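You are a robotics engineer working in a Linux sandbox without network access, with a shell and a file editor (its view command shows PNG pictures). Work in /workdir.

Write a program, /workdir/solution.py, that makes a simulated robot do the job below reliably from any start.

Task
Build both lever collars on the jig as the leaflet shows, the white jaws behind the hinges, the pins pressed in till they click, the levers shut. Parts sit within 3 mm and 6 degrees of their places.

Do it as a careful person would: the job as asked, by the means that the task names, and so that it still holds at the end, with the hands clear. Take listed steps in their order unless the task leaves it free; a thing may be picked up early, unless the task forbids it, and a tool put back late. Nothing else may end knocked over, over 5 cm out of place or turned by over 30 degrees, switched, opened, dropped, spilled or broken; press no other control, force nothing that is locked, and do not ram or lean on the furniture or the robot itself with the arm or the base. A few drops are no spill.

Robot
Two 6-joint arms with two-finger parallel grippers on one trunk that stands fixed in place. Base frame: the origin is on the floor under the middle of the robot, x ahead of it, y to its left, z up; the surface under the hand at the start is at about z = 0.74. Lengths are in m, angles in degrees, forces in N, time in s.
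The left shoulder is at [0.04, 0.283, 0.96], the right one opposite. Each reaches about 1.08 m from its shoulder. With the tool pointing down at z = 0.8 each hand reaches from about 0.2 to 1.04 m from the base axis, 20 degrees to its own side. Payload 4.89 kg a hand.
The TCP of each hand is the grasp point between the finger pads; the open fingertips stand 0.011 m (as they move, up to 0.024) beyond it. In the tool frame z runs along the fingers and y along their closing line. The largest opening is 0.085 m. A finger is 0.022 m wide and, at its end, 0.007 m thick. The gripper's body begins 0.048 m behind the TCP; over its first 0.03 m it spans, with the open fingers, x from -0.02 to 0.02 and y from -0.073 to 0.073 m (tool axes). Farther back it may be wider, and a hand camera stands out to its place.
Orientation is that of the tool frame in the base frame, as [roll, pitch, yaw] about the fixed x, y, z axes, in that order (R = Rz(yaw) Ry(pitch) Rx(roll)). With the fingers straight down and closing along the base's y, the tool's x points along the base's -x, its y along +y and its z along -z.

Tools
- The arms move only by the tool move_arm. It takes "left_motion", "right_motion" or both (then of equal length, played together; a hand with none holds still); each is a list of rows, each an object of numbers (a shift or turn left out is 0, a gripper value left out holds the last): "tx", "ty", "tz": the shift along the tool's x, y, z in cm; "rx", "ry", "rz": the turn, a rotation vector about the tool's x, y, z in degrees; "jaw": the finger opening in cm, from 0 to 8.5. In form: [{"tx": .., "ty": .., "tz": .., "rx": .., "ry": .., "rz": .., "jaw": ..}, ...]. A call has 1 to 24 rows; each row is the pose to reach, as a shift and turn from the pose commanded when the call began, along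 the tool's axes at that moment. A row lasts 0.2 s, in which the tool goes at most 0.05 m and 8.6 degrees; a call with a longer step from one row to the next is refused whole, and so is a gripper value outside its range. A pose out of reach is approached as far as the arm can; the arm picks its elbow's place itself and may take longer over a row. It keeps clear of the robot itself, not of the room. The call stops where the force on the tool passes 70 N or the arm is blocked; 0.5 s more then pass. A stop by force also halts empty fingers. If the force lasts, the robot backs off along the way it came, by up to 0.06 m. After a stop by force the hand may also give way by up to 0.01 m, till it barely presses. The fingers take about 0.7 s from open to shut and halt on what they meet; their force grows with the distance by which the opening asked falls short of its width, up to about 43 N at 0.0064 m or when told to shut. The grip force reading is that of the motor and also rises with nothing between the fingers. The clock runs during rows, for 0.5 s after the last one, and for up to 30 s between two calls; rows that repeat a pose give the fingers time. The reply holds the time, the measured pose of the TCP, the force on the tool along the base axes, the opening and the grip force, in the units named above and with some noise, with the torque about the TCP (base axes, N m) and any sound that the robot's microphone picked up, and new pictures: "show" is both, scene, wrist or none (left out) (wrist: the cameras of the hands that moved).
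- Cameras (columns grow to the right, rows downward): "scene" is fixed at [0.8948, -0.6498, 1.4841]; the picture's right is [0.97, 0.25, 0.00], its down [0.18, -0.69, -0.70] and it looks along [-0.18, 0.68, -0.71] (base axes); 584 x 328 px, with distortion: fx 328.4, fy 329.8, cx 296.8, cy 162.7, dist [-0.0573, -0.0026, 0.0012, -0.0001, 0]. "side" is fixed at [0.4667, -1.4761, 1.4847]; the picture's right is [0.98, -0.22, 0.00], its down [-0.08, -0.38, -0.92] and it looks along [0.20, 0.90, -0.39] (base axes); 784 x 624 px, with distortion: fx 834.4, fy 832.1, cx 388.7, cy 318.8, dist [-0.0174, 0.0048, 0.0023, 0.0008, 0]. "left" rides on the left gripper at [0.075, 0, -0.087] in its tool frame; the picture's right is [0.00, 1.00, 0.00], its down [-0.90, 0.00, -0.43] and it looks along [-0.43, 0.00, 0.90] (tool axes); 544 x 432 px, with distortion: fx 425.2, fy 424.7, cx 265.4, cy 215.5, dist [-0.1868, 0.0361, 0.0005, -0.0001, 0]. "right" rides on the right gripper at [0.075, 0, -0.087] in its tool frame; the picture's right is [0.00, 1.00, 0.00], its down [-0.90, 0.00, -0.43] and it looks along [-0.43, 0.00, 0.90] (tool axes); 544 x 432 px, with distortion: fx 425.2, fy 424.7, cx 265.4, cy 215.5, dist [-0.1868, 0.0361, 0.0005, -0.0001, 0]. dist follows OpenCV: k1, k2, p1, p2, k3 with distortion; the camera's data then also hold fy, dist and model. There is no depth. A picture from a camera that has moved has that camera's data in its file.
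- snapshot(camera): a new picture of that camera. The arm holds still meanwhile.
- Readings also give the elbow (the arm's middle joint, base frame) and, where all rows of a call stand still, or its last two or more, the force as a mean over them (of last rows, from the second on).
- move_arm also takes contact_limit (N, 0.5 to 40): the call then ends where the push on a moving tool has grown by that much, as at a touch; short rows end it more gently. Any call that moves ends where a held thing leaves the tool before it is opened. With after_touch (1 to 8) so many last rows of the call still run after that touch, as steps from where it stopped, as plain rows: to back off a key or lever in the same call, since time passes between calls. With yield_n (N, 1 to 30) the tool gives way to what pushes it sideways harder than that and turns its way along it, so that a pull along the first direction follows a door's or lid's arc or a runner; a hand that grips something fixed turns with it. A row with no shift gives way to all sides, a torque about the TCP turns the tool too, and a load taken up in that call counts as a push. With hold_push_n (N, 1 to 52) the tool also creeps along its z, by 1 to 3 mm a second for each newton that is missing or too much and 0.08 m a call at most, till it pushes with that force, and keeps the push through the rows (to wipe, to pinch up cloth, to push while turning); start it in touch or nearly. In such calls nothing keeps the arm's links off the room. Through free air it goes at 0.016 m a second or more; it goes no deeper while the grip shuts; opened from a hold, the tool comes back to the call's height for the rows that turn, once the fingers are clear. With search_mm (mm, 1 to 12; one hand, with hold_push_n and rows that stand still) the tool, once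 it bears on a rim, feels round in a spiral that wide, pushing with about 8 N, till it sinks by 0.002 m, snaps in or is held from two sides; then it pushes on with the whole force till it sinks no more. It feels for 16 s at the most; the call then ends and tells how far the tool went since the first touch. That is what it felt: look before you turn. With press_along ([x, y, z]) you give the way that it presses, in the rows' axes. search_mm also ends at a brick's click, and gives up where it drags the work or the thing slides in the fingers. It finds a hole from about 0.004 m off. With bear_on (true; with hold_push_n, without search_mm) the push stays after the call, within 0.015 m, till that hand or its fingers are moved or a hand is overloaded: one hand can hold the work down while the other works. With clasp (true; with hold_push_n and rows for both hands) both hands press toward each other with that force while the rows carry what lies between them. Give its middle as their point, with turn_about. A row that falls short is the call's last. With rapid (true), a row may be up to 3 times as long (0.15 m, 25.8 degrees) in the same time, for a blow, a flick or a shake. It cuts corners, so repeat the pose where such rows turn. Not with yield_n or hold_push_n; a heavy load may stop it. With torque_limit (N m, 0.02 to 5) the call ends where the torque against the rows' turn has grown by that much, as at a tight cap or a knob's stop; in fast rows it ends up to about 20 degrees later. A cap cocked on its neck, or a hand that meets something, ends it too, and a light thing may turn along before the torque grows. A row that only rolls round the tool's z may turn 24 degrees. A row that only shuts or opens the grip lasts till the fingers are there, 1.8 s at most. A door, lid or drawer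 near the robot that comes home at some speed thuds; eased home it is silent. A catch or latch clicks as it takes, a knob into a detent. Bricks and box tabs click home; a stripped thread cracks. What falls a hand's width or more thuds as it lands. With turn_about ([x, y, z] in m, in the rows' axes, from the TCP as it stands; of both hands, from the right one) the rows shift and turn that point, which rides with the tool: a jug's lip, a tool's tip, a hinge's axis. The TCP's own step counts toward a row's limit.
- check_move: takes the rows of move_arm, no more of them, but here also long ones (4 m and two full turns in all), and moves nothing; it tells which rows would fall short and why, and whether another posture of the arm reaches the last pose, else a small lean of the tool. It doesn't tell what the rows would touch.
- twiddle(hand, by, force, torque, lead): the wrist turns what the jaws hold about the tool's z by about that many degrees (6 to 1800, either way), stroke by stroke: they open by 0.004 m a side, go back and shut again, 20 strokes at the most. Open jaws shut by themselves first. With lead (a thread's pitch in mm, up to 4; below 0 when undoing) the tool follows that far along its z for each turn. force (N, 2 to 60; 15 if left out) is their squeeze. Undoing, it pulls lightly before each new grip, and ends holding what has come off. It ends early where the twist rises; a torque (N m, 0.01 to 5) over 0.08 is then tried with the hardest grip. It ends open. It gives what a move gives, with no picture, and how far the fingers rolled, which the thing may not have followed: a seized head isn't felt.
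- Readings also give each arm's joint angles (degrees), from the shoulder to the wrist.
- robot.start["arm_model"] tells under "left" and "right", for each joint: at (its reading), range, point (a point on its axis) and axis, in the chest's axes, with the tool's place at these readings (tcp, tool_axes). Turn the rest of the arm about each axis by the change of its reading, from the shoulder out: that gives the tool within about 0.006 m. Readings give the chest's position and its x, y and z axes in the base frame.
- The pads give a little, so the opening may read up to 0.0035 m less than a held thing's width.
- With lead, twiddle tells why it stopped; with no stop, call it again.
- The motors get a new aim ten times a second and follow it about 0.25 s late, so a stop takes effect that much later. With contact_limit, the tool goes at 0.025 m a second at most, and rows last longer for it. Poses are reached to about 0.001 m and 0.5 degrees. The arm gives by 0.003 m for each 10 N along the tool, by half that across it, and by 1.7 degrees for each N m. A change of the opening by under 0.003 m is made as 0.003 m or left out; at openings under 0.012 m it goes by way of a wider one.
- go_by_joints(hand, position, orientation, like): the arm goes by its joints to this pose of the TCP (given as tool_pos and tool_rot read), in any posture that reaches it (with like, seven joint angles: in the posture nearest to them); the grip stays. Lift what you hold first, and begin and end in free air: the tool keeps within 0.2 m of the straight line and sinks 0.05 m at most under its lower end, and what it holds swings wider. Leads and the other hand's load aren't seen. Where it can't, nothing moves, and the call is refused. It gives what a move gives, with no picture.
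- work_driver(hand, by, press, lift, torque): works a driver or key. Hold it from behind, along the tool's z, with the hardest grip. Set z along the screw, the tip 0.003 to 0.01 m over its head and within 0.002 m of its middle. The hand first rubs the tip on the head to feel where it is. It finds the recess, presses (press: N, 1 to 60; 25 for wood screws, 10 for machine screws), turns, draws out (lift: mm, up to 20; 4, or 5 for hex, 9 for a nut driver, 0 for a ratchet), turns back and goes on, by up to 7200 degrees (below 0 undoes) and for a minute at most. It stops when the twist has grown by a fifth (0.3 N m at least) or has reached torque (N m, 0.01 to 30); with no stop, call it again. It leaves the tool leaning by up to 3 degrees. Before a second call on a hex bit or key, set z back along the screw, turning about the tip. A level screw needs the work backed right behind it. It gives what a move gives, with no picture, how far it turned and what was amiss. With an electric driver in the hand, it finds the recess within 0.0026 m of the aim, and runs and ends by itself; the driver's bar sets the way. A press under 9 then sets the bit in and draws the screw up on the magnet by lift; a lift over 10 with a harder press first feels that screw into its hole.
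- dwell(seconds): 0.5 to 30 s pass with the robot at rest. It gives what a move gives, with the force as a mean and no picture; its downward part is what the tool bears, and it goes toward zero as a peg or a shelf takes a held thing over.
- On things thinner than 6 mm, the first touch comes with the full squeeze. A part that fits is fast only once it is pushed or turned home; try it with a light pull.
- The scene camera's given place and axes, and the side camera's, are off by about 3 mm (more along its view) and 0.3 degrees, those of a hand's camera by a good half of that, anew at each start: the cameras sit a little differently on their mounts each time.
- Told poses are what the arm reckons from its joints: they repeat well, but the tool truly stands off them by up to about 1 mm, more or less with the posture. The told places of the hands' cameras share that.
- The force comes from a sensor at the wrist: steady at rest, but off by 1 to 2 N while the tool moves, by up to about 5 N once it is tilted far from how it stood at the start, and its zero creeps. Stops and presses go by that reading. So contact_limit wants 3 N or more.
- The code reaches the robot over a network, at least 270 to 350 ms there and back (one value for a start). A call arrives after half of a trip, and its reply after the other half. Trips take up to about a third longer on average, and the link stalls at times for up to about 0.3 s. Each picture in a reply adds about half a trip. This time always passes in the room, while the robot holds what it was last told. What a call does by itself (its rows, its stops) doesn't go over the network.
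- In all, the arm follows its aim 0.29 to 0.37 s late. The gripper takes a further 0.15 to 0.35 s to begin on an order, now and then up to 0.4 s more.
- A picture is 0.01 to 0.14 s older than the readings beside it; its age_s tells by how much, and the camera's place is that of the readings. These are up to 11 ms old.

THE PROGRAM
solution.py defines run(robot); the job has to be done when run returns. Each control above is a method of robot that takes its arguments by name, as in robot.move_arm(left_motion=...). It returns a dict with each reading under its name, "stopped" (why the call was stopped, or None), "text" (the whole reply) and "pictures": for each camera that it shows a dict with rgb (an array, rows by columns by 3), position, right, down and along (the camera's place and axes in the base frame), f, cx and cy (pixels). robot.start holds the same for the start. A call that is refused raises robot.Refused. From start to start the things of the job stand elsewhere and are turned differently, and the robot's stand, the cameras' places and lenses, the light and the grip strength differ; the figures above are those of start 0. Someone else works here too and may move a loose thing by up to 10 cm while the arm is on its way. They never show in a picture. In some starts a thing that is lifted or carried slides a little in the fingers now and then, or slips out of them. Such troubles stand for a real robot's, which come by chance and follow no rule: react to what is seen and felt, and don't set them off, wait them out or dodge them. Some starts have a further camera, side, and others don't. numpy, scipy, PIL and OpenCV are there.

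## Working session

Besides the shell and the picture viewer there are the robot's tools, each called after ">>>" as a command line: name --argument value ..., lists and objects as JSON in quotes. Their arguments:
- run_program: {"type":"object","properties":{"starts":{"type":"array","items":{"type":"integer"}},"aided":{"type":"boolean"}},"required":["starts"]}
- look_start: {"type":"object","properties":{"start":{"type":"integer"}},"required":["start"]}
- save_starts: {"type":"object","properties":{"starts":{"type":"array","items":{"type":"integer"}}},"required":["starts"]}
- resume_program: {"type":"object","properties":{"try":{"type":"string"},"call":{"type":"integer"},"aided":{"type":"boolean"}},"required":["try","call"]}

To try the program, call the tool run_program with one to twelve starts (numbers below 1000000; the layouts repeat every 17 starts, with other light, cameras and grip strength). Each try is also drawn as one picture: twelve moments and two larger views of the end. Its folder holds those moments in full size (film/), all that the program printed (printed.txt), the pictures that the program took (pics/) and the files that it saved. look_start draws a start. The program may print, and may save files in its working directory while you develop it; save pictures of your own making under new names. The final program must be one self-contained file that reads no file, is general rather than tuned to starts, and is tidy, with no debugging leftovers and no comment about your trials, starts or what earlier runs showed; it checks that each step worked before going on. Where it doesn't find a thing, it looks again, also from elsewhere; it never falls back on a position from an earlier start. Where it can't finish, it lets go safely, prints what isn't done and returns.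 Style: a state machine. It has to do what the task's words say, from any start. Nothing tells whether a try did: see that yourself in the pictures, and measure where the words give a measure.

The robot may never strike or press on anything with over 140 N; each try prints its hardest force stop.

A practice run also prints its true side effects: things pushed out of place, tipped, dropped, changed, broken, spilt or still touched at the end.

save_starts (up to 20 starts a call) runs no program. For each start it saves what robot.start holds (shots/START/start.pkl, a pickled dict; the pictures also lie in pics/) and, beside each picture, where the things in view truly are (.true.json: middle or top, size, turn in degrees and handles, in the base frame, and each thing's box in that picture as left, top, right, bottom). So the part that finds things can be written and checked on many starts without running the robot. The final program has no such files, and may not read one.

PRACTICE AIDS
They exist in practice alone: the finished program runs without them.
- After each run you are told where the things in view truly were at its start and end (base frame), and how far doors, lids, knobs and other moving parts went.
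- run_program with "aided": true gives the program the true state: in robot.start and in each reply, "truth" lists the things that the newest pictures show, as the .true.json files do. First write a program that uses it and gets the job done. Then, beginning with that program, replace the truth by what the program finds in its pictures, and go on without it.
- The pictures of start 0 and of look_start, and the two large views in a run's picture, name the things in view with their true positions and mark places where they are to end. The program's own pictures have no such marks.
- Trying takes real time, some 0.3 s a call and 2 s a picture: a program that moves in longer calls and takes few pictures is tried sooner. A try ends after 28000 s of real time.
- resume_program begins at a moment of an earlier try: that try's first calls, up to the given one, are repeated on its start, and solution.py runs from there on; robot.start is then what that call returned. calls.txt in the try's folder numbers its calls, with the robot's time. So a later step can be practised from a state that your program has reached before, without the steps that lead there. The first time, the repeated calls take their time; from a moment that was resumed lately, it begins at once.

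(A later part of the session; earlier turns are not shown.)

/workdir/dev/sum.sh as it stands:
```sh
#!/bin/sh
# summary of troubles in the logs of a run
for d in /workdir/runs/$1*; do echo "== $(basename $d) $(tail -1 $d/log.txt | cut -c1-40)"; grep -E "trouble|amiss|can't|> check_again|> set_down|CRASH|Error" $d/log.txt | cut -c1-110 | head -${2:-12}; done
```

>>> run_program --starts '[68,72,73,74,75,77,78,79,81,82,83,84]' --aided true

```text
start 68: the program ran to its end; ended at 983 s after 420 calls; force stops 0; side effects: none; picture: runs/019_start68/film.png
truly, at the start (base frame, m): collar ring middle [0.797, 0.17, 0.77], turned 180.0 degrees; clamp jaw middle [0.779, -0.19, 0.767], turned 0.0 degrees; rubber pad middle [0.779, -0.24, 0.767], turned 0.0 degrees; rubber pad middle [0.779, -0.29, 0.767], turned 0.0 degrees; rubber pad middle [0.779, -0.34, 0.767], turned 0.0 degrees; cam lever middle [0.909, 0.179, 0.764], turned 72.0 degrees; collar ring middle [0.745, 0.314, 0.77], turned 128.0 degrees; clamp jaw middle [0.839, -0.29, 0.767], turned 0.0 degrees; rubber pad middle [0.839, -0.34, 0.767], turned 0.0 degrees; rubber pad middle [0.839, -0.19, 0.767], turned 0.0 degrees; rubber pad middle [0.839, -0.24, 0.767], turned 0.0 degrees; cam lever middle [0.935, 0.26, 0.764], turned 180.0 degrees; hinge pin middle [0.915, -0.22, 0.774], turned -90.0 degrees; hinge pin middle [0.915, -0.29, 0.774], turned -90.0 degrees; spray bottle trigger middle [0.362, -0.652, 0.985], turned to -0.0 degrees (shut 0.0, open 20.0); collar jig middle [0.827, -0.02, 0.762], turned -90.0 degrees
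truly, at the end (base frame, m): collar ring middle [0.826, 0.045, 0.784], turned 180.0 degrees; clamp jaw middle [0.806, 0.045, 0.786], turned 180.0 degrees; rubber pad middle [0.834, 0.073, 0.786], turned 90.0 degrees; rubber pad middle [0.864, -0.071, 0.786], turned 0.0 degrees; rubber pad middle [0.836, -0.041, 0.786], turned 90.0 degrees; cam lever middle [0.802, 0.02, 0.784], turned 180.0 degrees; collar ring middle [0.827, -0.07, 0.784], turned 179.0 degrees; clamp jaw middle [0.807, -0.07, 0.786], turned 179.0 degrees; rubber pad middle [0.834, -0.099, 0.786], turned -91.0 degrees; rubber pad middle [0.863, 0.045, 0.786], turned -1.0 degrees; rubber pad middle [0.834, 0.016, 0.786], turned -90.0 degrees; cam lever middle [0.803, -0.095, 0.784], turned 179.0 degrees; hinge pin middle [0.788, 0.045, 0.789], turned -120.0 degrees; hinge pin middle [0.789, -0.07, 0.789], turned 164.0 degrees; spray bottle trigger middle [0.362, -0.652, 0.985], turned to -0.0 degrees (shut 0.0, open 20.0); spray bottle middle [0.33, -0.67, 0.895], turned -150.0 degrees
truly, parts that move: spray bottle trigger turns from 0 (shut) to 20 (open) degrees: -0 at the start, -0 to -0 on the way, -0 at the end
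both collars are built

start 72: the program ran to its end; ended at 1053 s after 443 calls; force stops 0; side effects: none; picture: runs/019_start72/film.png
truly, at the start (base frame, m): collar ring middle [0.691, 0.144, 0.77], turned 123.0 degrees; clamp jaw middle [0.679, -0.24, 0.767], turned 0.0 degrees; rubber pad middle [0.679, -0.29, 0.767], turned 0.0 degrees; rubber pad middle [0.679, -0.34, 0.767], turned 0.0 degrees; rubber pad middle [0.679, -0.39, 0.767], turned 0.0 degrees; cam lever middle [0.811, 0.127, 0.764], turned 13.0 degrees; collar ring middle [0.694, 0.304, 0.767], turned 138.0 degrees; clamp jaw middle [0.739, -0.34, 0.767], turned 0.0 degrees; rubber pad middle [0.739, -0.39, 0.767], turned 0.0 degrees; rubber pad middle [0.739, -0.24, 0.767], turned 0.0 degrees; rubber pad middle [0.739, -0.29, 0.767], turned 0.0 degrees; cam lever middle [0.835, 0.277, 0.764], turned 155.0 degrees; hinge pin middle [0.818, -0.287, 0.757], turned -33.0 degrees; hinge pin middle [0.815, -0.34, 0.774], turned -90.0 degrees; collar jig middle [0.727, -0.07, 0.762], turned -90.0 degrees; collar board middle [0.765, -0.07, 0.761], turned -90.0 degrees
truly, at the end (base frame, m): collar ring middle [0.726, -0.005, 0.784], turned 180.0 degrees; clamp jaw middle [0.706, -0.005, 0.786], turned 180.0 degrees; rubber pad middle [0.735, 0.023, 0.786], turned 90.0 degrees; rubber pad middle [0.764, -0.12, 0.786], turned 0.0 degrees; rubber pad middle [0.735, -0.092, 0.786], turned 90.0 degrees; cam lever middle [0.703, -0.03, 0.784], turned 180.0 degrees; collar ring middle [0.727, -0.12, 0.784], turned -180.0 degrees; clamp jaw middle [0.707, -0.12, 0.786], turned -180.0 degrees; rubber pad middle [0.736, -0.149, 0.786], turned -90.0 degrees; rubber pad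 middle [0.763, -0.005, 0.786], turned 0.0 degrees; rubber pad middle [0.735, -0.034, 0.786], turned -90.0 degrees; cam lever middle [0.704, -0.145, 0.784], turned -180.0 degrees; hinge pin middle [0.689, -0.12, 0.789], turned 90.0 degrees; hinge pin middle [0.688, -0.005, 0.789], turned 165.0 degrees; spray bottle trigger middle [0.262, -0.702, 0.985], turned to -0.0 degrees (shut 0.0, open 20.0); collar jig middle [0.727, -0.07, 0.762], turned -90.0 degrees
truly, parts that move: spray bottle trigger turns from 0 (shut) to 20 (open) degrees: -0 at the start, -0 to -0 on the way, -0 at the end
both collars are built

start 73: the program ran to its end; ended at 1007 s after 421 calls; force stops 0; side effects: none; picture: runs/019_start73/film.png
truly, at the start (base frame, m): collar ring middle [0.797, 0.17, 0.77], turned 180.0 degrees; clamp jaw middle [0.779, -0.19, 0.767], turned 0.0 degrees; rubber pad middle [0.779, -0.24, 0.767], turned 0.0 degrees; rubber pad middle [0.779, -0.29, 0.767], turned 0.0 degrees; rubber pad middle [0.779, -0.34, 0.767], turned 0.0 degrees; cam lever middle [0.935, 0.16, 0.764], turned 180.0 degrees; collar ring middle [0.795, 0.349, 0.768], turned 179.0 degrees; clamp jaw middle [0.839, -0.29, 0.767], turned 0.0 degrees; rubber pad middle [0.839, -0.34, 0.767], turned 0.0 degrees; rubber pad middle [0.839, -0.19, 0.767], turned 0.0 degrees; rubber pad middle [0.839, -0.24, 0.767], turned 0.0 degrees; cam lever middle [0.946, 0.277, 0.764], turned -26.0 degrees; hinge pin middle [0.915, -0.22, 0.774], turned -90.0 degrees; hinge pin middle [0.915, -0.29, 0.774], turned -90.0 degrees; collar jig middle [0.827, -0.02, 0.762], turned -90.0 degrees; collar board middle [0.865, -0.02, 0.761], turned -90.0 degrees
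truly, at the end (base frame, m): collar ring middle [0.827, 0.045, 0.784], turned -179.0 degrees; clamp jaw middle [0.807, 0.044, 0.786], turned -179.0 degrees; rubber pad middle [0.834, 0.073, 0.786], turned 91.0 degrees; rubber pad middle [0.863, -0.071, 0.786], turned 0.0 degrees; rubber pad middle [0.834, -0.042, 0.786], turned 90.0 degrees; cam lever middle [0.802, -0.095, 0.784], turned -180.0 degrees; collar ring middle [0.826, -0.07, 0.784], turned 180.0 degrees; clamp jaw middle [0.806, -0.07, 0.786], turned 180.0 degrees; rubber pad middle [0.834, -0.099, 0.786], turned -90.0 degrees; rubber pad middle [0.863, 0.046, 0.786], turned 1.0 degrees; rubber pad middle [0.835, 0.016, 0.786], turned -89.0 degrees; cam lever middle [0.804, 0.019, 0.784], turned -178.0 degrees; hinge pin middle [0.789, 0.044, 0.789], turned -105.0 degrees; hinge pin middle [0.788, -0.07, 0.789], turned -120.0 degrees
both collars are built

start 74: the program ran to its end; ended at 1076 s after 421 calls; force stops 0; side effects: none; picture: runs/019_start74/film.png
truly, at the start (base frame, m): collar ring middle [0.733, 0.22, 0.77], turned -2.0 degrees; clamp jaw middle [0.679, -0.19, 0.767], turned 0.0 degrees; rubber pad middle [0.679, -0.24, 0.767], turned 0.0 degrees; rubber pad middle [0.679, -0.29, 0.767], turned 0.0 degrees; rubber pad middle [0.679, -0.34, 0.767], turned 0.0 degrees; cam lever middle [0.835, 0.16, 0.764], turned 180.0 degrees; collar ring middle [0.673, 0.352, 0.767], turned 145.0 degrees; clamp jaw middle [0.739, -0.29, 0.767], turned 0.0 degrees; rubber pad middle [0.739, -0.34, 0.767], turned 0.0 degrees; rubber pad middle [0.739, -0.19, 0.767], turned 0.0 degrees; rubber pad middle [0.739, -0.24, 0.767], turned 0.0 degrees; cam lever middle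 [0.834, 0.234, 0.764], turned 92.0 degrees; hinge pin middle [0.815, -0.22, 0.774], turned -90.0 degrees; hinge pin middle [0.825, -0.279, 0.757], turned 6.0 degrees; collar jig middle [0.727, -0.02, 0.762], turned -90.0 degrees; collar board middle [0.765, -0.02, 0.761], turned -90.0 degrees
truly, at the end (base frame, m): collar ring middle [0.727, 0.045, 0.784], turned -180.0 degrees; clamp jaw middle [0.706, 0.046, 0.786], turned -180.0 degrees; rubber pad middle [0.735, 0.074, 0.786], turned 90.0 degrees; rubber pad middle [0.764, -0.071, 0.786], turned -1.0 degrees; rubber pad middle [0.735, -0.041, 0.786], turned 89.0 degrees; cam lever middle [0.703, 0.02, 0.784], turned -179.0 degrees; collar ring middle [0.727, -0.07, 0.784], turned 179.0 degrees; clamp jaw middle [0.707, -0.07, 0.786], turned 180.0 degrees; rubber pad middle [0.734, -0.099, 0.786], turned -91.0 degrees; rubber pad middle [0.763, 0.046, 0.786], turned -1.0 degrees; rubber pad middle [0.735, 0.017, 0.786], turned -90.0 degrees; cam lever middle [0.703, -0.095, 0.784], turned 179.0 degrees; hinge pin middle [0.689, 0.045, 0.789], turned 165.0 degrees; hinge pin middle [0.689, -0.069, 0.789], turned 153.0 degrees
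both collars are built

start 75: the program ran to its end; ended at 1346 s after 516 calls; force stops 0; side effects: none; picture: runs/019_start75/film.png
truly, at the start (base frame, m): collar ring middle [0.747, 0.17, 0.77], turned 180.0 degrees; clamp jaw middle [0.729, -0.19, 0.767], turned 0.0 degrees; rubber pad middle [0.729, -0.24, 0.767], turned 0.0 degrees; rubber pad middle [0.729, -0.29, 0.767], turned 0.0 degrees; rubber pad middle [0.729, -0.34, 0.767], turned 0.0 degrees; cam lever middle [0.885, 0.16, 0.764], turned 180.0 degrees; collar ring middle [0.753, 0.299, 0.77], turned 3.0 degrees; clamp jaw middle [0.789, -0.29, 0.767], turned 0.0 degrees; rubber pad middle [0.789, -0.34, 0.767], turned 0.0 degrees; rubber pad middle [0.789, -0.19, 0.767], turned 0.0 degrees; rubber pad middle [0.789, -0.24, 0.767], turned 0.0 degrees; cam lever middle [0.878, 0.373, 0.75], turned -64.0 degrees; hinge pin middle [0.872, -0.239, 0.757], turned -79.0 degrees; hinge pin middle [0.865, -0.29, 0.774], turned -90.0 degrees; collar jig middle [0.777, -0.02, 0.762], turned -90.0 degrees; collar board middle [0.815, -0.02, 0.761], turned -90.0 degrees
truly, at the end (base frame, m): collar ring middle [0.777, 0.044, 0.784], turned 180.0 degrees; clamp jaw middle [0.757, 0.045, 0.786], turned 180.0 degrees; rubber pad middle [0.786, 0.073, 0.786], turned 90.0 degrees; rubber pad middle [0.814, -0.07, 0.786], turned 0.0 degrees; rubber pad middle [0.786, -0.041, 0.786], turned 90.0 degrees; cam lever middle [0.753, 0.019, 0.784], turned 180.0 degrees; collar ring middle [0.777, -0.07, 0.784], turned 180.0 degrees; clamp jaw middle [0.757, -0.07, 0.786], turned 180.0 degrees; rubber pad middle [0.785, -0.098, 0.786], turned -90.0 degrees; rubber pad middle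 [0.814, 0.045, 0.786], turned 0.0 degrees; rubber pad middle [0.785, 0.016, 0.786], turned -90.0 degrees; cam lever middle [0.753, -0.095, 0.784], turned 180.0 degrees; hinge pin middle [0.739, -0.069, 0.789], turned -144.0 degrees; hinge pin middle [0.739, 0.044, 0.789], turned 165.0 degrees; spray bottle trigger middle [0.312, -0.652, 0.985], turned to -0.0 degrees (shut 0.0, open 20.0); spray bottle middle [0.28, -0.67, 0.895], turned -150.0 degrees
truly, parts that move: spray bottle trigger turns from 0 (shut) to 20 (open) degrees: -0 at the start, -0 to -0 on the way, -0 at the end
both collars are built

start 77: the program ran to its end; ended at 1194 s after 513 calls; force stops 0; side effects: none; picture: runs/019_start77/film.png
truly, at the start (base frame, m): collar ring middle [0.696, 0.12, 0.77], turned -180.0 degrees; clamp jaw middle [0.679, -0.24, 0.767], turned 0.0 degrees; rubber pad middle [0.679, -0.29, 0.767], turned 0.0 degrees; rubber pad middle [0.679, -0.34, 0.767], turned 0.0 degrees; rubber pad middle [0.679, -0.39, 0.767], turned 0.0 degrees; cam lever middle [0.835, 0.11, 0.764], turned -180.0 degrees; collar ring middle [0.711, 0.328, 0.765], turned 106.0 degrees; clamp jaw middle [0.739, -0.34, 0.767], turned 0.0 degrees; rubber pad middle [0.739, -0.39, 0.767], turned 0.0 degrees; rubber pad middle [0.739, -0.24, 0.767], turned 0.0 degrees; rubber pad middle [0.739, -0.29, 0.767], turned 0.0 degrees; cam lever middle [0.835, 0.21, 0.764], turned -180.0 degrees; hinge pin middle [0.811, -0.251, 0.757], turned -128.0 degrees; hinge pin middle [0.815, -0.34, 0.774], turned -90.0 degrees; collar jig middle [0.727, -0.07, 0.762], turned -90.0 degrees; collar board middle [0.765, -0.07, 0.761], turned -90.0 degrees
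truly, at the end (base frame, m): collar ring middle [0.727, -0.005, 0.784], turned -180.0 degrees; clamp jaw middle [0.708, -0.005, 0.787], turned 178.0 degrees; rubber pad middle [0.735, 0.024, 0.786], turned 90.0 degrees; rubber pad middle [0.763, -0.121, 0.786], turned 0.0 degrees; rubber pad middle [0.735, -0.092, 0.786], turned 90.0 degrees; cam lever middle [0.703, -0.03, 0.784], turned 180.0 degrees; collar ring middle [0.727, -0.12, 0.784], turned 180.0 degrees; clamp jaw middle [0.707, -0.12, 0.786], turned 180.0 degrees; rubber pad middle [0.735, -0.149, 0.786], turned -90.0 degrees; rubber pad middle [0.764, -0.005, 0.786], turned 0.0 degrees; rubber pad middle [0.736, -0.033, 0.786], turned -90.0 degrees; cam lever middle [0.703, -0.145, 0.784], turned 179.0 degrees; hinge pin middle [0.689, -0.12, 0.789], turned -139.0 degrees; hinge pin middle [0.689, -0.005, 0.789], turned 165.0 degrees; spray bottle trigger middle [0.262, -0.702, 0.985], turned to -0.0 degrees (shut 0.0, open 20.0); collar jig middle [0.727, -0.07, 0.762], turned -90.0 degrees
truly, parts that move: spray bottle trigger turns from 0 (shut) to 20 (open) degrees: -0 at the start, -0 to -0 on the way, -0 at the end
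both collars are built

start 78: the program ran to its end; ended at 406 s after 114 calls; force stops 0; side effects: none; picture: runs/019_start78/film.png
truly, at the start (base frame, m): collar ring middle [0.747, 0.17, 0.77], turned 180.0 degrees; clamp jaw middle [0.729, -0.19, 0.767], turned 0.0 degrees; rubber pad middle [0.729, -0.24, 0.767], turned 0.0 degrees; rubber pad middle [0.729, -0.29, 0.767], turned 0.0 degrees; rubber pad middle [0.729, -0.34, 0.767], turned 0.0 degrees; cam lever middle [0.902, 0.169, 0.764], turned -115.0 degrees; collar ring middle [0.693, 0.344, 0.767], turned 98.0 degrees; clamp jaw middle [0.789, -0.29, 0.767], turned 0.0 degrees; rubber pad middle [0.789, -0.34, 0.767], turned 0.0 degrees; rubber pad middle [0.789, -0.19, 0.767], turned 0.0 degrees; rubber pad middle [0.789, -0.24, 0.767], turned 0.0 degrees; cam lever middle [0.862, 0.361, 0.753], turned 84.0 degrees; hinge pin middle [0.865, -0.22, 0.774], turned -90.0 degrees; hinge pin middle [0.881, -0.29, 0.757], turned -52.0 degrees; collar jig middle [0.777, -0.02, 0.762], turned -90.0 degrees; collar board middle [0.815, -0.02, 0.761], turned -90.0 degrees
truly, at the end (base frame, m): collar ring middle [0.747, 0.17, 0.77], turned 180.0 degrees; clamp jaw middle [0.729, -0.19, 0.767], turned 0.0 degrees; rubber pad middle [0.729, -0.24, 0.767], turned 0.0 degrees; rubber pad middle [0.729, -0.29, 0.767], turned 0.0 degrees; rubber pad middle [0.729, -0.34, 0.767], turned 0.0 degrees; cam lever middle [0.902, 0.169, 0.764], turned -115.0 degrees; collar ring middle [0.693, 0.344, 0.767], turned 98.0 degrees; clamp jaw middle [0.789, -0.29, 0.767], turned 0.0 degrees; rubber pad middle [0.789, -0.34, 0.767], turned 0.0 degrees; rubber pad middle [0.789, -0.19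, 0.767], turned 0.0 degrees; rubber pad middle [0.789, -0.24, 0.767], turned 0.0 degrees; cam lever middle [0.862, 0.361, 0.753], turned 84.0 degrees; hinge pin middle [0.865, -0.22, 0.774], turned -90.0 degrees; hinge pin middle [0.881, -0.29, 0.757], turned -52.0 degrees; collar jig middle [0.777, -0.02, 0.762], turned -90.0 degrees; collar board middle [0.815, -0.02, 0.761], turned -90.0 degrees
crash logged

start 79: the program ran to its end; ended at 1053 s after 438 calls; force stops 0; side effects: none; picture: runs/019_start79/film.png
truly, at the start (base frame, m): collar ring middle [0.697, 0.17, 0.77], turned 180.0 degrees; clamp jaw middle [0.679, -0.19, 0.767], turned 0.0 degrees; rubber pad middle [0.679, -0.24, 0.767], turned 0.0 degrees; rubber pad middle [0.679, -0.29, 0.767], turned 0.0 degrees; rubber pad middle [0.679, -0.34, 0.767], turned 0.0 degrees; cam lever middle [0.835, 0.16, 0.764], turned 180.0 degrees; collar ring middle [0.668, 0.361, 0.766], turned -164.0 degrees; clamp jaw middle [0.739, -0.29, 0.767], turned 0.0 degrees; rubber pad middle [0.739, -0.34, 0.767], turned 0.0 degrees; rubber pad middle [0.739, -0.19, 0.767], turned 0.0 degrees; rubber pad middle [0.739, -0.24, 0.767], turned 0.0 degrees; cam lever middle [0.832, 0.3, 0.764], turned 75.0 degrees; hinge pin middle [0.815, -0.22, 0.774], turned -90.0 degrees; hinge pin middle [0.811, -0.273, 0.757], turned -173.0 degrees; collar jig middle [0.727, -0.02, 0.762], turned -90.0 degrees; collar board middle [0.765, -0.02, 0.761], turned -90.0 degrees
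truly, at the end (base frame, m): collar ring middle [0.726, 0.044, 0.784], turned -180.0 degrees; clamp jaw middle [0.706, 0.044, 0.786], turned -180.0 degrees; rubber pad middle [0.734, 0.073, 0.786], turned 90.0 degrees; rubber pad middle [0.764, -0.07, 0.786], turned 1.0 degrees; rubber pad middle [0.735, -0.041, 0.786], turned 91.0 degrees; cam lever middle [0.703, 0.019, 0.784], turned -179.0 degrees; collar ring middle [0.727, -0.07, 0.784], turned -179.0 degrees; clamp jaw middle [0.707, -0.071, 0.786], turned -179.0 degrees; rubber pad middle [0.735, -0.099, 0.786], turned -89.0 degrees; rubber pad middle [0.763, 0.045, 0.786], turned 0.0 degrees; rubber pad middle [0.735, 0.016, 0.786], turned -90.0 degrees; cam lever middle [0.703, -0.095, 0.784], turned -179.0 degrees; hinge pin middle [0.688, 0.044, 0.789], turned 165.0 degrees; hinge pin middle [0.689, -0.07, 0.789], turned -163.0 degrees
both collars are built

start 81: the program ran to its end; ended at 1187 s after 467 calls; force stops 0; side effects: none; picture: runs/019_start81/film.png
truly, at the start (base frame, m): collar ring middle [0.691, 0.204, 0.77], turned 172.0 degrees; clamp jaw middle [0.729, -0.19, 0.767], turned 0.0 degrees; rubber pad middle [0.729, -0.24, 0.767], turned 0.0 degrees; rubber pad middle [0.729, -0.29, 0.767], turned 0.0 degrees; rubber pad middle [0.729, -0.34, 0.767], turned 0.0 degrees; cam lever middle [0.893, 0.17, 0.764], turned 149.0 degrees; collar ring middle [0.731, 0.358, 0.766], turned 50.0 degrees; clamp jaw middle [0.789, -0.29, 0.767], turned 0.0 degrees; rubber pad middle [0.789, -0.34, 0.767], turned 0.0 degrees; rubber pad middle [0.789, -0.19, 0.767], turned 0.0 degrees; rubber pad middle [0.789, -0.24, 0.767], turned 0.0 degrees; cam lever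 middle [0.913, 0.333, 0.753], turned 87.0 degrees; hinge pin middle [0.865, -0.22, 0.774], turned -90.0 degrees; hinge pin middle [0.865, -0.29, 0.774], turned -90.0 degrees; collar jig middle [0.777, -0.02, 0.762], turned -90.0 degrees; collar board middle [0.815, -0.02, 0.761], turned -90.0 degrees
truly, at the end (base frame, m): collar ring middle [0.777, 0.045, 0.784], turned -180.0 degrees; clamp jaw middle [0.757, 0.044, 0.786], turned -180.0 degrees; rubber pad middle [0.785, 0.073, 0.786], turned 90.0 degrees; rubber pad middle [0.814, -0.07, 0.786], turned 0.0 degrees; rubber pad middle [0.785, -0.043, 0.786], turned 90.0 degrees; cam lever middle [0.754, 0.019, 0.784], turned -179.0 degrees; collar ring middle [0.777, -0.071, 0.784], turned -180.0 degrees; clamp jaw middle [0.757, -0.071, 0.786], turned -180.0 degrees; rubber pad middle [0.785, -0.099, 0.786], turned -90.0 degrees; rubber pad middle [0.813, 0.045, 0.786], turned -1.0 degrees; rubber pad middle [0.785, 0.016, 0.786], turned -90.0 degrees; cam lever middle [0.753, -0.095, 0.784], turned -179.0 degrees; hinge pin middle [0.739, 0.044, 0.789], turned 165.0 degrees; hinge pin middle [0.739, -0.071, 0.789], turned 165.0 degrees; spray bottle middle [0.28, -0.67, 0.895], turned -150.0 degrees
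both collars are built

start 82: the program ran to its end; ended at 1196 s after 500 calls; force stops 0; side effects: none; picture: runs/019_start82/film.png
truly, at the start (base frame, m): collar ring middle [0.771, 0.078, 0.77], turned 87.0 degrees; clamp jaw middle [0.779, -0.29, 0.767], turned 0.0 degrees; rubber pad middle [0.779, -0.34, 0.767], turned 0.0 degrees; rubber pad middle [0.779, -0.39, 0.767], turned 0.0 degrees; rubber pad middle [0.779, -0.44, 0.767], turned 0.0 degrees; cam lever middle [0.916, 0.062, 0.764], turned -19.0 degrees; collar ring middle [0.946, 0.153, 0.77], turned 179.0 degrees; clamp jaw middle [0.839, -0.39, 0.767], turned 0.0 degrees; rubber pad middle [0.839, -0.44, 0.767], turned 0.0 degrees; rubber pad middle [0.839, -0.29, 0.767], turned 0.0 degrees; rubber pad middle [0.839, -0.34, 0.767], turned 0.0 degrees; cam lever middle [0.924, 0.264, 0.746], turned 179.0 degrees; hinge pin middle [0.915, -0.32, 0.774], turned -90.0 degrees; hinge pin middle [0.915, -0.39, 0.774], turned -90.0 degrees; spray bottle trigger middle [0.362, -0.752, 0.985], turned to -0.0 degrees (shut 0.0, open 20.0)
truly, at the end (base frame, m): collar ring middle [0.827, -0.055, 0.784], turned 179.0 degrees; clamp jaw middle [0.807, -0.055, 0.786], turned 179.0 degrees; rubber pad middle [0.836, -0.027, 0.786], turned 90.0 degrees; rubber pad middle [0.863, -0.17, 0.786], turned 0.0 degrees; rubber pad middle [0.835, -0.142, 0.786], turned 90.0 degrees; cam lever middle [0.803, -0.08, 0.784], turned 180.0 degrees; collar ring middle [0.826, -0.17, 0.784], turned 180.0 degrees; clamp jaw middle [0.806, -0.169, 0.786], turned -180.0 degrees; rubber pad middle [0.834, -0.199, 0.786], turned -90.0 degrees; rubber pad middle [0.864, -0.056, 0.786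], turned -1.0 degrees; rubber pad middle [0.836, -0.084, 0.786], turned -90.0 degrees; cam lever middle [0.803, -0.195, 0.784], turned -180.0 degrees; hinge pin middle [0.789, -0.055, 0.789], turned 165.0 degrees; hinge pin middle [0.788, -0.17, 0.789], turned 163.0 degrees; spray bottle trigger middle [0.362, -0.752, 0.985], turned to -0.0 degrees (shut 0.0, open 20.0)
truly, parts that move: spray bottle trigger turns from 0 (shut) to 20 (open) degrees: -0 at the start, -0 to -0 on the way, -0 at the end
both collars are built

start 83: the program ran to its end; ended at 1076 s after 431 calls; force stops 0; side effects: none; picture: runs/019_start83/film.png
truly, at the start (base frame, m): collar ring middle [0.688, 0.132, 0.77], turned -53.0 degrees; clamp jaw middle [0.729, -0.24, 0.767], turned 0.0 degrees; rubber pad middle [0.729, -0.29, 0.767], turned 0.0 degrees; rubber pad middle [0.729, -0.34, 0.767], turned 0.0 degrees; rubber pad middle [0.729, -0.39, 0.767], turned 0.0 degrees; cam lever middle [0.871, 0.122, 0.764], turned 75.0 degrees; collar ring middle [0.87, 0.325, 0.765], turned 76.0 degrees; clamp jaw middle [0.789, -0.34, 0.767], turned 0.0 degrees; rubber pad middle [0.789, -0.39, 0.767], turned 0.0 degrees; rubber pad middle [0.789, -0.24, 0.767], turned 0.0 degrees; rubber pad middle [0.789, -0.29, 0.767], turned 0.0 degrees; cam lever middle [0.868, 0.21, 0.764], turned 55.0 degrees; hinge pin middle [0.877, -0.251, 0.757], turned 88.0 degrees; hinge pin middle [0.865, -0.34, 0.774], turned -90.0 degrees; collar jig middle [0.777, -0.07, 0.762], turned -90.0 degrees
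truly, at the end (base frame, m): collar ring middle [0.777, -0.005, 0.784], turned -180.0 degrees; clamp jaw middle [0.758, -0.005, 0.786], turned 180.0 degrees; rubber pad middle [0.785, 0.023, 0.786], turned 89.0 degrees; rubber pad middle [0.814, -0.12, 0.786], turned 0.0 degrees; rubber pad middle [0.786, -0.092, 0.786], turned 90.0 degrees; cam lever middle [0.754, -0.03, 0.784], turned -180.0 degrees; collar ring middle [0.777, -0.12, 0.784], turned 180.0 degrees; clamp jaw middle [0.757, -0.12, 0.786], turned 180.0 degrees; rubber pad middle [0.786, -0.149, 0.786], turned -90.0 degrees; rubber pad middle [0.814, -0.005, 0.786], turned 0.0 degrees; rubber pad middle [0.786, -0.034, 0.786], turned -90.0 degrees; cam lever middle [0.753, -0.145, 0.784], turned 180.0 degrees; hinge pin middle [0.739, -0.12, 0.789], turned -161.0 degrees; hinge pin middle [0.739, -0.006, 0.789], turned 166.0 degrees; spray bottle trigger middle [0.312, -0.702, 0.985], turned to -0.0 degrees (shut 0.0, open 20.0)
truly, parts that move: spray bottle trigger turns from 0 (shut) to 20 (open) degrees: -0 at the start, -0 to -0 on the way, -0 at the end
both collars are built

start 84: the program ran to its end; ended at 1353 s after 518 calls; force stops 0; side effects: none; picture: runs/019_start84/film.png
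truly, at the start (base frame, m): collar ring middle [0.647, 0.17, 0.77], turned 180.0 degrees; clamp jaw middle [0.629, -0.19, 0.767], turned 0.0 degrees; rubber pad middle [0.629, -0.24, 0.767], turned 0.0 degrees; rubber pad middle [0.629, -0.29, 0.767], turned 0.0 degrees; rubber pad middle [0.629, -0.34, 0.767], turned 0.0 degrees; cam lever middle [0.79, 0.149, 0.764], turned 14.0 degrees; collar ring middle [0.647, 0.353, 0.768], turned -63.0 degrees; clamp jaw middle [0.689, -0.29, 0.767], turned 0.0 degrees; rubber pad middle [0.689, -0.34, 0.767], turned 0.0 degrees; rubber pad middle [0.689, -0.19, 0.767], turned 0.0 degrees; rubber pad middle [0.689, -0.24, 0.767], turned 0.0 degrees; cam lever middle [0.779, 0.244, 0.764], turned 83.0 degrees; hinge pin middle [0.768, -0.207, 0.757], turned 87.0 degrees; hinge pin middle [0.778, -0.28, 0.757], turned -155.0 degrees; collar jig middle [0.677, -0.02, 0.762], turned -90.0 degrees; collar board middle [0.715, -0.02, 0.761], turned -90.0 degrees
truly, at the end (base frame, m): collar ring middle [0.676, 0.045, 0.784], turned 179.0 degrees; clamp jaw middle [0.656, 0.045, 0.786], turned 179.0 degrees; rubber pad middle [0.684, 0.074, 0.786], turned 89.0 degrees; rubber pad middle [0.714, -0.07, 0.786], turned 0.0 degrees; rubber pad middle [0.685, -0.041, 0.786], turned 90.0 degrees; cam lever middle [0.652, 0.021, 0.784], turned 179.0 degrees; collar ring middle [0.677, -0.07, 0.784], turned 180.0 degrees; clamp jaw middle [0.657, -0.07, 0.786], turned 180.0 degrees; rubber pad middle [0.685, -0.098, 0.786], turned -90.0 degrees; rubber pad middle [0.713, 0.044, 0.786], turned -1.0 degrees; rubber pad middle [0.684, 0.017, 0.786], turned -91.0 degrees; cam lever middle [0.653, -0.095, 0.784], turned 180.0 degrees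; hinge pin middle [0.639, -0.07, 0.789], turned -165.0 degrees; hinge pin middle [0.638, 0.046, 0.789], turned 132.0 degrees
both collars are built
```

```bash
cd /workdir; cp -r src src_v3; dev/sum.sh 019 8; head -30 runs/019_start78/log.txt | cut -c1-160
```

```text
== 019_start68 [420] cpu 195.6
[137] ## trouble: the pad doesn't go home
[138] > check_again t342
[303] > set_down t711
== 019_start72 [443] cpu 207.6
== 019_start73 [421] cpu 187.5
[306] > set_down t746
== 019_start74 [421] cpu 237.6
== 019_start75 [516] cpu 334.9
[362] > set_down t998
[378] > set_down t1033
[447] > set_down t1182
== 019_start77 [513] cpu 178.7
[346] > set_down t838
[409] ## trouble: the pin doesn't go in
[409] > set_down t950
[426] > check_again t990
[430] > check_again t1003
== 019_start78 [114] cpu 191.7
[61] ## trouble: no way to take the ring
[70] ## trouble: no way to take the ring
[77] ## trouble: no way to take the ring
[85] ## trouble: no way to take the ring
[92] ## trouble: no way to take the ring
[99] ## trouble: no way to take the ring
[107] ## trouble: no way to take the ring
[114] ## trouble: no way to take the ring
== 019_start79 [438] cpu 222.0
[348] > set_down t830
[349] ## trouble: the pin has left the fingers
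[367] > set_down t887
== 019_start81 [467] cpu 257.1
[49] ## trouble: no way to take the ring
[69] ## trouble: the ring is not where it was
[332] > set_down t872
[349] > set_down t914
== 019_start82 [500] cpu 246.6
[267] ## trouble: no way to take the lever
[295] > set_down t713
[338] > set_down t810
[355] > set_down t851
[376] ## trouble: the fingers missed the lever
== 019_start83 [431] cpu 216.6
[354] > set_down t887
== 019_start84 [518] cpu 283.1
[345] ## trouble: the pin has left the fingers
[369] > set_down t988
[425] > set_down t1105
[445] ## trouble: the pin has left the fingers
[0] > find_jig t0
[4] > survey t9
[10]   calibrate [ 0.1 -1.9 -1.7 -0.  -0.1 -0. ] [776.7 -19.8 766.4] y-0.1 t0.0 0.63 T:[-0.3  0.2 -0.3] yaw 89.9 tilt 0/0
[22]   calibrate [-0.7  1.  -0.3 -0.1  0.  -0. ] [777.  -19.5 766.3] y0.1 t0.0 0.68 T:[ 0.   0.5 -0.5] yaw 90.1 tilt 0/0
[30]     sight board b0.47 e0.57 c0.90 n2523 d[ 0.4  0.2 -0.   0. ] 
[30]   search ring at [823.4 270.8 770.1] cpu 18.0 b0.67 [695.5 333.5 752. ] y97.9 t11.4 T:[-0.4  0.8  0.9] yaw -0.1 tilt 11/12
[30]   search ring at [823.4 270.8 770.1] cpu 19.7 b0.67 [695.5 333.5 752. ] y97.9 t11.4 T:[-0.4  0.8  0.9] yaw -0.1 tilt 11/12
[30]   search lever at [800.1 295.3 764.7] cpu 39.3 b0.67 [873.1 167.2 752.5] y-114.7 t0.0 T:[-0.4  1.3  1. ] yaw 0.3 tilt 0/0
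[30]   search lever at [800.1 295.3 764.7] cpu 31.2 b0.51 [876.7 390.  753.3] y83.9 t90.6 T:[-0.2  1.5  1.1] yaw -0.1 tilt 91/90
[30]   mounts [-0.652  1.03  -0.282 -0.138  0.049 -0.01 ] [ 0.085 -1.887 -1.657 -0.006 -0.061 -0.   ]
[30]    jig True [777.  -19.5 766.3] y0.1 t0.0
[30]    board True [815.4 -19.2 752.2] y0.1 t0.0
[30]    jaw True [ 729.  -189.3  752.2] y1.3 t0.0
[30]    pad True [ 728.5 -239.8  752.1] y-0.3 t0.0
[30]    pad True [ 728.5 -289.8  752.1] y-0.7 t0.0
[30]    pad True [ 728.7 -339.4  752.2] y0.8 t0.0
[30]    pad True [ 788.5 -190.1  752.2] y0.2 t0.0
[30]    pad True [ 789.3 -239.4  752. ] y-0.4 t0.0
[30]    jaw True [ 788.9 -290.   752.2] y1.0 t0.0
[30]    pad True [ 788.5 -340.3  752.3] y1.7 t0.0
[30]    pin True [ 864.8 -219.3  752. ] y0.1 t0.0
[30]    ring False [695.5 333.5 752. ] y97.9 t11.4
[30]    ring False [695.5 333.5 752. ] y97.9 t11.4
[30]    lever True [873.1 167.2 752.5] y-114.7 t0.0
[30]    lever False [876.7 390.  753.3] y83.9 t90.6
[30]    pin False [ 865.8 -254.2  752.2] y0.1 t0.0
[30] > locate t79
[36]   search ring at [692.6 344.8 767.9] cpu 13.5 b0.75 [695.3 333.2 751.8] y98.0 t11.6 T:[-0.6  0.7  0.7] yaw 0.0 tilt 12/12
[43]   search ring at [692.6 344.8 767.9] cpu 2.4 b0.62 [695.3 333.3 751.7] y97.9 t11.2 T:[-0.5  0.6  0.7] yaw -0.1 tilt 11/12
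[49]   search lever at [861.8 362.5 754.1] cpu 3.9 b0.62 [877.2 389.2 751.9] y83.0 t90.6 T:[-0.2  1.1  0.5] yaw -1.0 tilt 91/90
```

```bash
cd /workdir && echo "--- 68"; grep -E "^\[(12[4-9]|13[0-9]|14[0-9]|150)\]" runs/019_start68/log.txt | grep -vE "sight (jig|ring)" | cut -c1-150; grep -E "^\[(13[0-7]|14[2-8])\]" runs/019_start68/trace.txt | cut -c1-150; echo "--- 77"; grep -E "^\[(3[4-9][0-9]|4[0-6][0-9])\]" runs/019_start77/log.txt | grep -vE "sight (jig|pin b)" | cut -c1-150 | head -90
```

```text
--- 68
[127]     sight pad* b0.68 e0.70 c0.98 n24 d[ 0.1 -0.4  0.   0. ] T:[-0.1 -1.8 -0.9] yaw 0.8 tilt 0/1
[127]     sight pad* b0.61 e0.63 c0.98 n24 d[ 0.  -0.8 -1.3  0. ] T:[-0.2 -2.3 -2.3] yaw 0.8 tilt 0/1
[127]     sight pad* b0.40 e0.43 c0.97 n23 d[ 0.  -0.5 -5.3 -0. ] T:[-0.2 -1.9 -6.2] yaw 0.8 tilt 0/1
[129]     feel False err [ 0.6  0.1 16.9  0.1 -0.2 -0. ] F[ 0.2 -0.3  0.1]
[130] > check t324
[132]   measure pad 1 in ring 1: True err [ 0.  0.  0.  0.  0. -0.]
[132] > press t328
[137] ## trouble: the pad doesn't go home
[137] > recover t340
[138] > locate t342
[138] ## step: pad 1 in ring 1
[138] > check_again t342
[143]   measure pad 1 in ring 1: True err [0. 0. 0. 0. 0. 0.]
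[143] > press t352
[147] > square t361
[130] t323.6 r1 p[863.3  37.3 829. ] r[179.6, -19.9, 89.7] F[0.3, -0.4, -0.3] w16.0   
[131] t325.3 r3 p[863.3  37.2 873.8] r[179.6, -19.9, 89.7] F[0.0, -0.1, -0.9] w16.0   
[132] t327.5 r1 p[863.4  37.2 873.7] r[179.6, -19.9, 89.7] F[0.0, -0.2, -0.5] w85.3 {'show': 'wrist'}  
[133] t332.0 r15 p[ 519.7 -360.9 1019.5] r[179.8, -0.1, -179.9] F[-0.1, 0.2, 0.1] w85.3   
[134] t335.4 l12 p[864.7  43.4 849.4] r[179.9, 0.2, 179.9] F[-0.2, -0.1, 0.2] w0.0   
[135] t336.6 l1 p[865.1  43.8 849.5] r[-180.0, 0.3, 179.9] F[-0.7, 0.1, 0.3] w0.0   
[136] t339.2 l8 p[864.4  44.4 827.4] r[-180.0, 0.3, 179.9] F[-0.4, -0.4, 0.5] w0.0 {'contact_limit': 4.0}  
[137] t340.4 l1 p[864.3  44.4 831.8] r[-180.0, 0.3, 179.9] F[-0.2, -0.5, -0.5] w0.0   
[142] t350.8 l14 p[861.6  59.3 890.6] r[-179.7, 14.9, 100.1] F[-0.5, -1.0, 0.1] w85.3   
[143] t352.0 l1 p[861.5  59.3 890.4] r[-179.7, 14.9, 100.1] F[-0.6, -1.0, -0.1] w85.3 {'show': 'wrist'}  
[144] t356.4 l13 p[863.6  44.2 849.7] r[179.9, -0.2, 179.7] F[0.1, -0.1, 0.3] w0.0   
[145] t357.6 l1 p[863.5  44.  849.5] r[179.9, -0.2, 179.6] F[0.2, -0.1, 0.3] w0.0   
[146] t360.1 l8 p[863.4  44.  826.6] r[179.9, -0.2, 179.6] F[-0.1, -0.3, 0.8] w0.0 {'contact_limit': 4.0}  
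[147] t361.3 l1 p[863.4  43.9 832. ] r[179.9, -0.2, 179.6] F[-0.7, -0.1, 0.2] w0.0   
[148] t362.9 l3 p[842.4  44.3 831.9] r[179.9, -0.2, 179.6] F[0.2, -0.4, 0.6] w0.0   
--- 77
[342] > pick t828
[346] > set_down t838
[351]     sight pin* b0.52 e0.66 c0.89 n20 d[-0.1  0.4  0.  -0. ] T:[ 0.5 -0.1 -0.1] yaw 104.9 tilt 84/84
[353]     feel True err [-193.5   88.5  -13.8   41.5   73.3    0.6] F[-1.9  0.4  3.5]
[357] > locate t860
[357] ## step: pin of ring 2
[357] > plan t860
[357]   leg right cost 7.0 grip 0 part [ 879.4 -211.4  754.9] y151.1 t84.3 lean 38 roll 144 via None cpu 0.1
[357] > approach t860
[359] > pick t864
[363] > insert t874
[369]     feel True err [-10.2  -0.3  32.1  -0.1  -0.    0.1] F[-0.4  0.7  0.9]
[371]     sight ring b0.85 e0.89 c0.98 n384 d[ 0.1  0.2 -1.7  0.2] T:[-0.  -1.1 -0.4] yaw 0.3 tilt 0/0
[371]     sight pin* b0.34 e0.61 c0.75 n71 d[-2.4 -1.1 -0.   0. ] T:[-3.2 -2.6  1.3] yaw 167.2 tilt 1/1
[373]     feel True err [ 0.1  0.3 35.   0.1  0.1 -0.2] F[-1.1  0.8  0.5]
[375]     sight ring b0.82 e0.90 c0.96 n366 d[-0.   0.1 -1.8 -0.3] T:[ 0.1 -1.2 -0.4] yaw -0.0 tilt 0/0
[375]     sight pin* b0.31 e0.60 c0.72 n74 d[-0.3 -0.3  0.  -0. ] T:[-4.  -2.2  1.4] yaw 167.2 tilt 0/1
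[377]     feel True err [ 0.6  0.6 34.9  0.3 -0.2  0.2] F[-0.2  0.4  1.4]
[380]     feel True err [ 1.3 -0.2 35.  -0.2 -0.1  0.1] F[-0.5  0.8  0.8]
[383]     feel True err [-0.1  1.3 35.1 -0.1  0.3 -0. ] F[-0.3  1.   1. ]
[386]     feel True err [-1.8  0.2 35.  -0.1  0.1  0. ] F[-0.1  1.   0.3]
[389]     feel True err [-0.4 -1.  34.7  0.   0.1 -0. ] F[-1.   0.6 -0.2]
[391]     sight ring b0.83 e0.91 c0.96 n363 d[ 0.1 -0.  -1.7  0.1] T:[ 0.1 -1.1 -0.3] yaw 0.0 tilt 0/0
[391]     sight pin* b0.22 e0.47 c0.68 n81 d[-3.  -1.7 -0.1  0. ] T:[-6.5 -3.8  1.2] yaw 166.9 tilt 0/1
[393]     feel True err [ 1.1  1.4 34.7 -0.2  0.4 -0. ] F[-0.1 -0.4 -0.4]
[396]     feel True err [-0.5  1.9 34.7  0.1 -0.2 -0.1] F[-0.9  1.1  0.4]
[399]     feel True err [-2.   0.1 34.9  0.  -0.2  0. ] F[-0.7  0.1  0.5]
[402]     feel True err [-1.8 -1.9 34.7  0.1  0.4 -0. ] F[-0.8  0.5  1.7]
[405]     feel True err [ 0.2 -2.2 34.9  0.  -0.2  0. ] F[0.  0.8 1.3]
[408]     feel True err [ 2.6 -1.1 34.8 -0.   0.  -0. ] F[-0.9  0.5  1.5]
[409] ## trouble: the pin doesn't go in
[409] > recover t950
[409] > set_down t950
[414]     sight pin* b0.40 e0.55 c0.85 n77 d[ 1.6 -0.5  0.   0. ] T:[ 0.8 -0.8  2.8] yaw 115.3 tilt 84/83
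[416]     feel True err [-192.6   89.4  -10.8   44.    72.    -2.5] F[-1.1 -2.3  2.6]
[420] > locate t973
[426]   search pin at [ 861.6 -202.4  757.1] cpu 1.7 b0.52 [ 879.1 -213.4  754.5] y145.9 t84.3 T:[-0.1 -0.2 -0.3] yaw 116.9 tilt 84/84
[426] ## step: ring 2
[426] > check_again t990
[430]     sight ring b0.77 e0.83 c0.96 n669 d[ 0.1  0.7 -1.8  0.1] T:[ 0.3 -0.7 -0.4] yaw 0.3 tilt 0/0
[430]   measure ring 2: True err [-0.2 -0.2  0.   0.   0.  -0.7]
[430] ## step: lever of ring 2
[430] > check_again t1003
[434]     sight ring b0.80 e0.85 c0.97 n717 d[-1.2  0.5 -1.8  0.2] T:[ 0.4 -0.7 -0.4] yaw 0.3 tilt 0/0
[434]     sight lever b0.62 e0.76 c0.90 n234 d[ 0.1 -0.2 -1.  -0.2] T:[ 0.  -0.6  0. ] yaw -0.3 tilt 0/0
[434]   measure lever of ring 2: True err [  0.    0.2   0.    0.    0.  -12.6]
[434] ## step: pin of ring 2
[434] > plan t1012
[434]   leg right cost 7.3 grip 0 part [ 879.1 -213.4  754.5] y145.9 t84.3 lean 38 roll 138 via None cpu 0.1
[434] > approach t1012
[438] > pick t1024
[442] > insert t1034
[448]     feel True err [-10.8  -0.3  31.8  -0.1   0.2  -0. ] F[0.7 1.5 1. ]
[450]     sight ring b0.84 e0.88 c0.98 n322 d[ 1.  -1.  -1.8  0.1] T:[-0.  -1.1 -0.4] yaw 0.3 tilt 0/0
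[450]     sight pin* b0.32 e0.65 c0.70 n70 d[-2.1 -1.4 -0.   0. ] T:[-3.1 -2.2  0.9] yaw 167.2 tilt 1/1
[452]     feel True err [-0.2 -0.1 34.7 -0.1  0.3 -0. ] F[0.2 0.5 0.6]
[454]     sight ring b0.83 e0.91 c0.96 n373 d[ 0.2  0.1 -1.7 -0.2] T:[-0.  -0.9 -0.3] yaw 0.1 tilt 0/0
[454]     sight pin* b0.33 e0.63 c0.72 n71 d[-0.  0. -0.  0.] T:[-3.3 -2.6  1.2] yaw 167.3 tilt 0/1
[456]     feel True err [ 0.4  0.2 34.8 -0.3  0.1  0.2] F[0.  1.  0.3]
[459]     feel True err [ 1.1 -0.2 34.7  0.  -0.1  0.3] F[0.1 0.4 1.1]
[462]     feel True err [-0.1  1.9 34.9 -0.   0.  -0.2] F[-0.2  0.4  0.8]
[465]     feel True err [-1.1  0.2 34.8  0.  -0.1  0.3] F[0.2 1.1 1.5]
[468]     feel True err [-0.4 -1.2 34.8 -0.1  0.2 -0.3] F[0.3 0.3 0.1]
```

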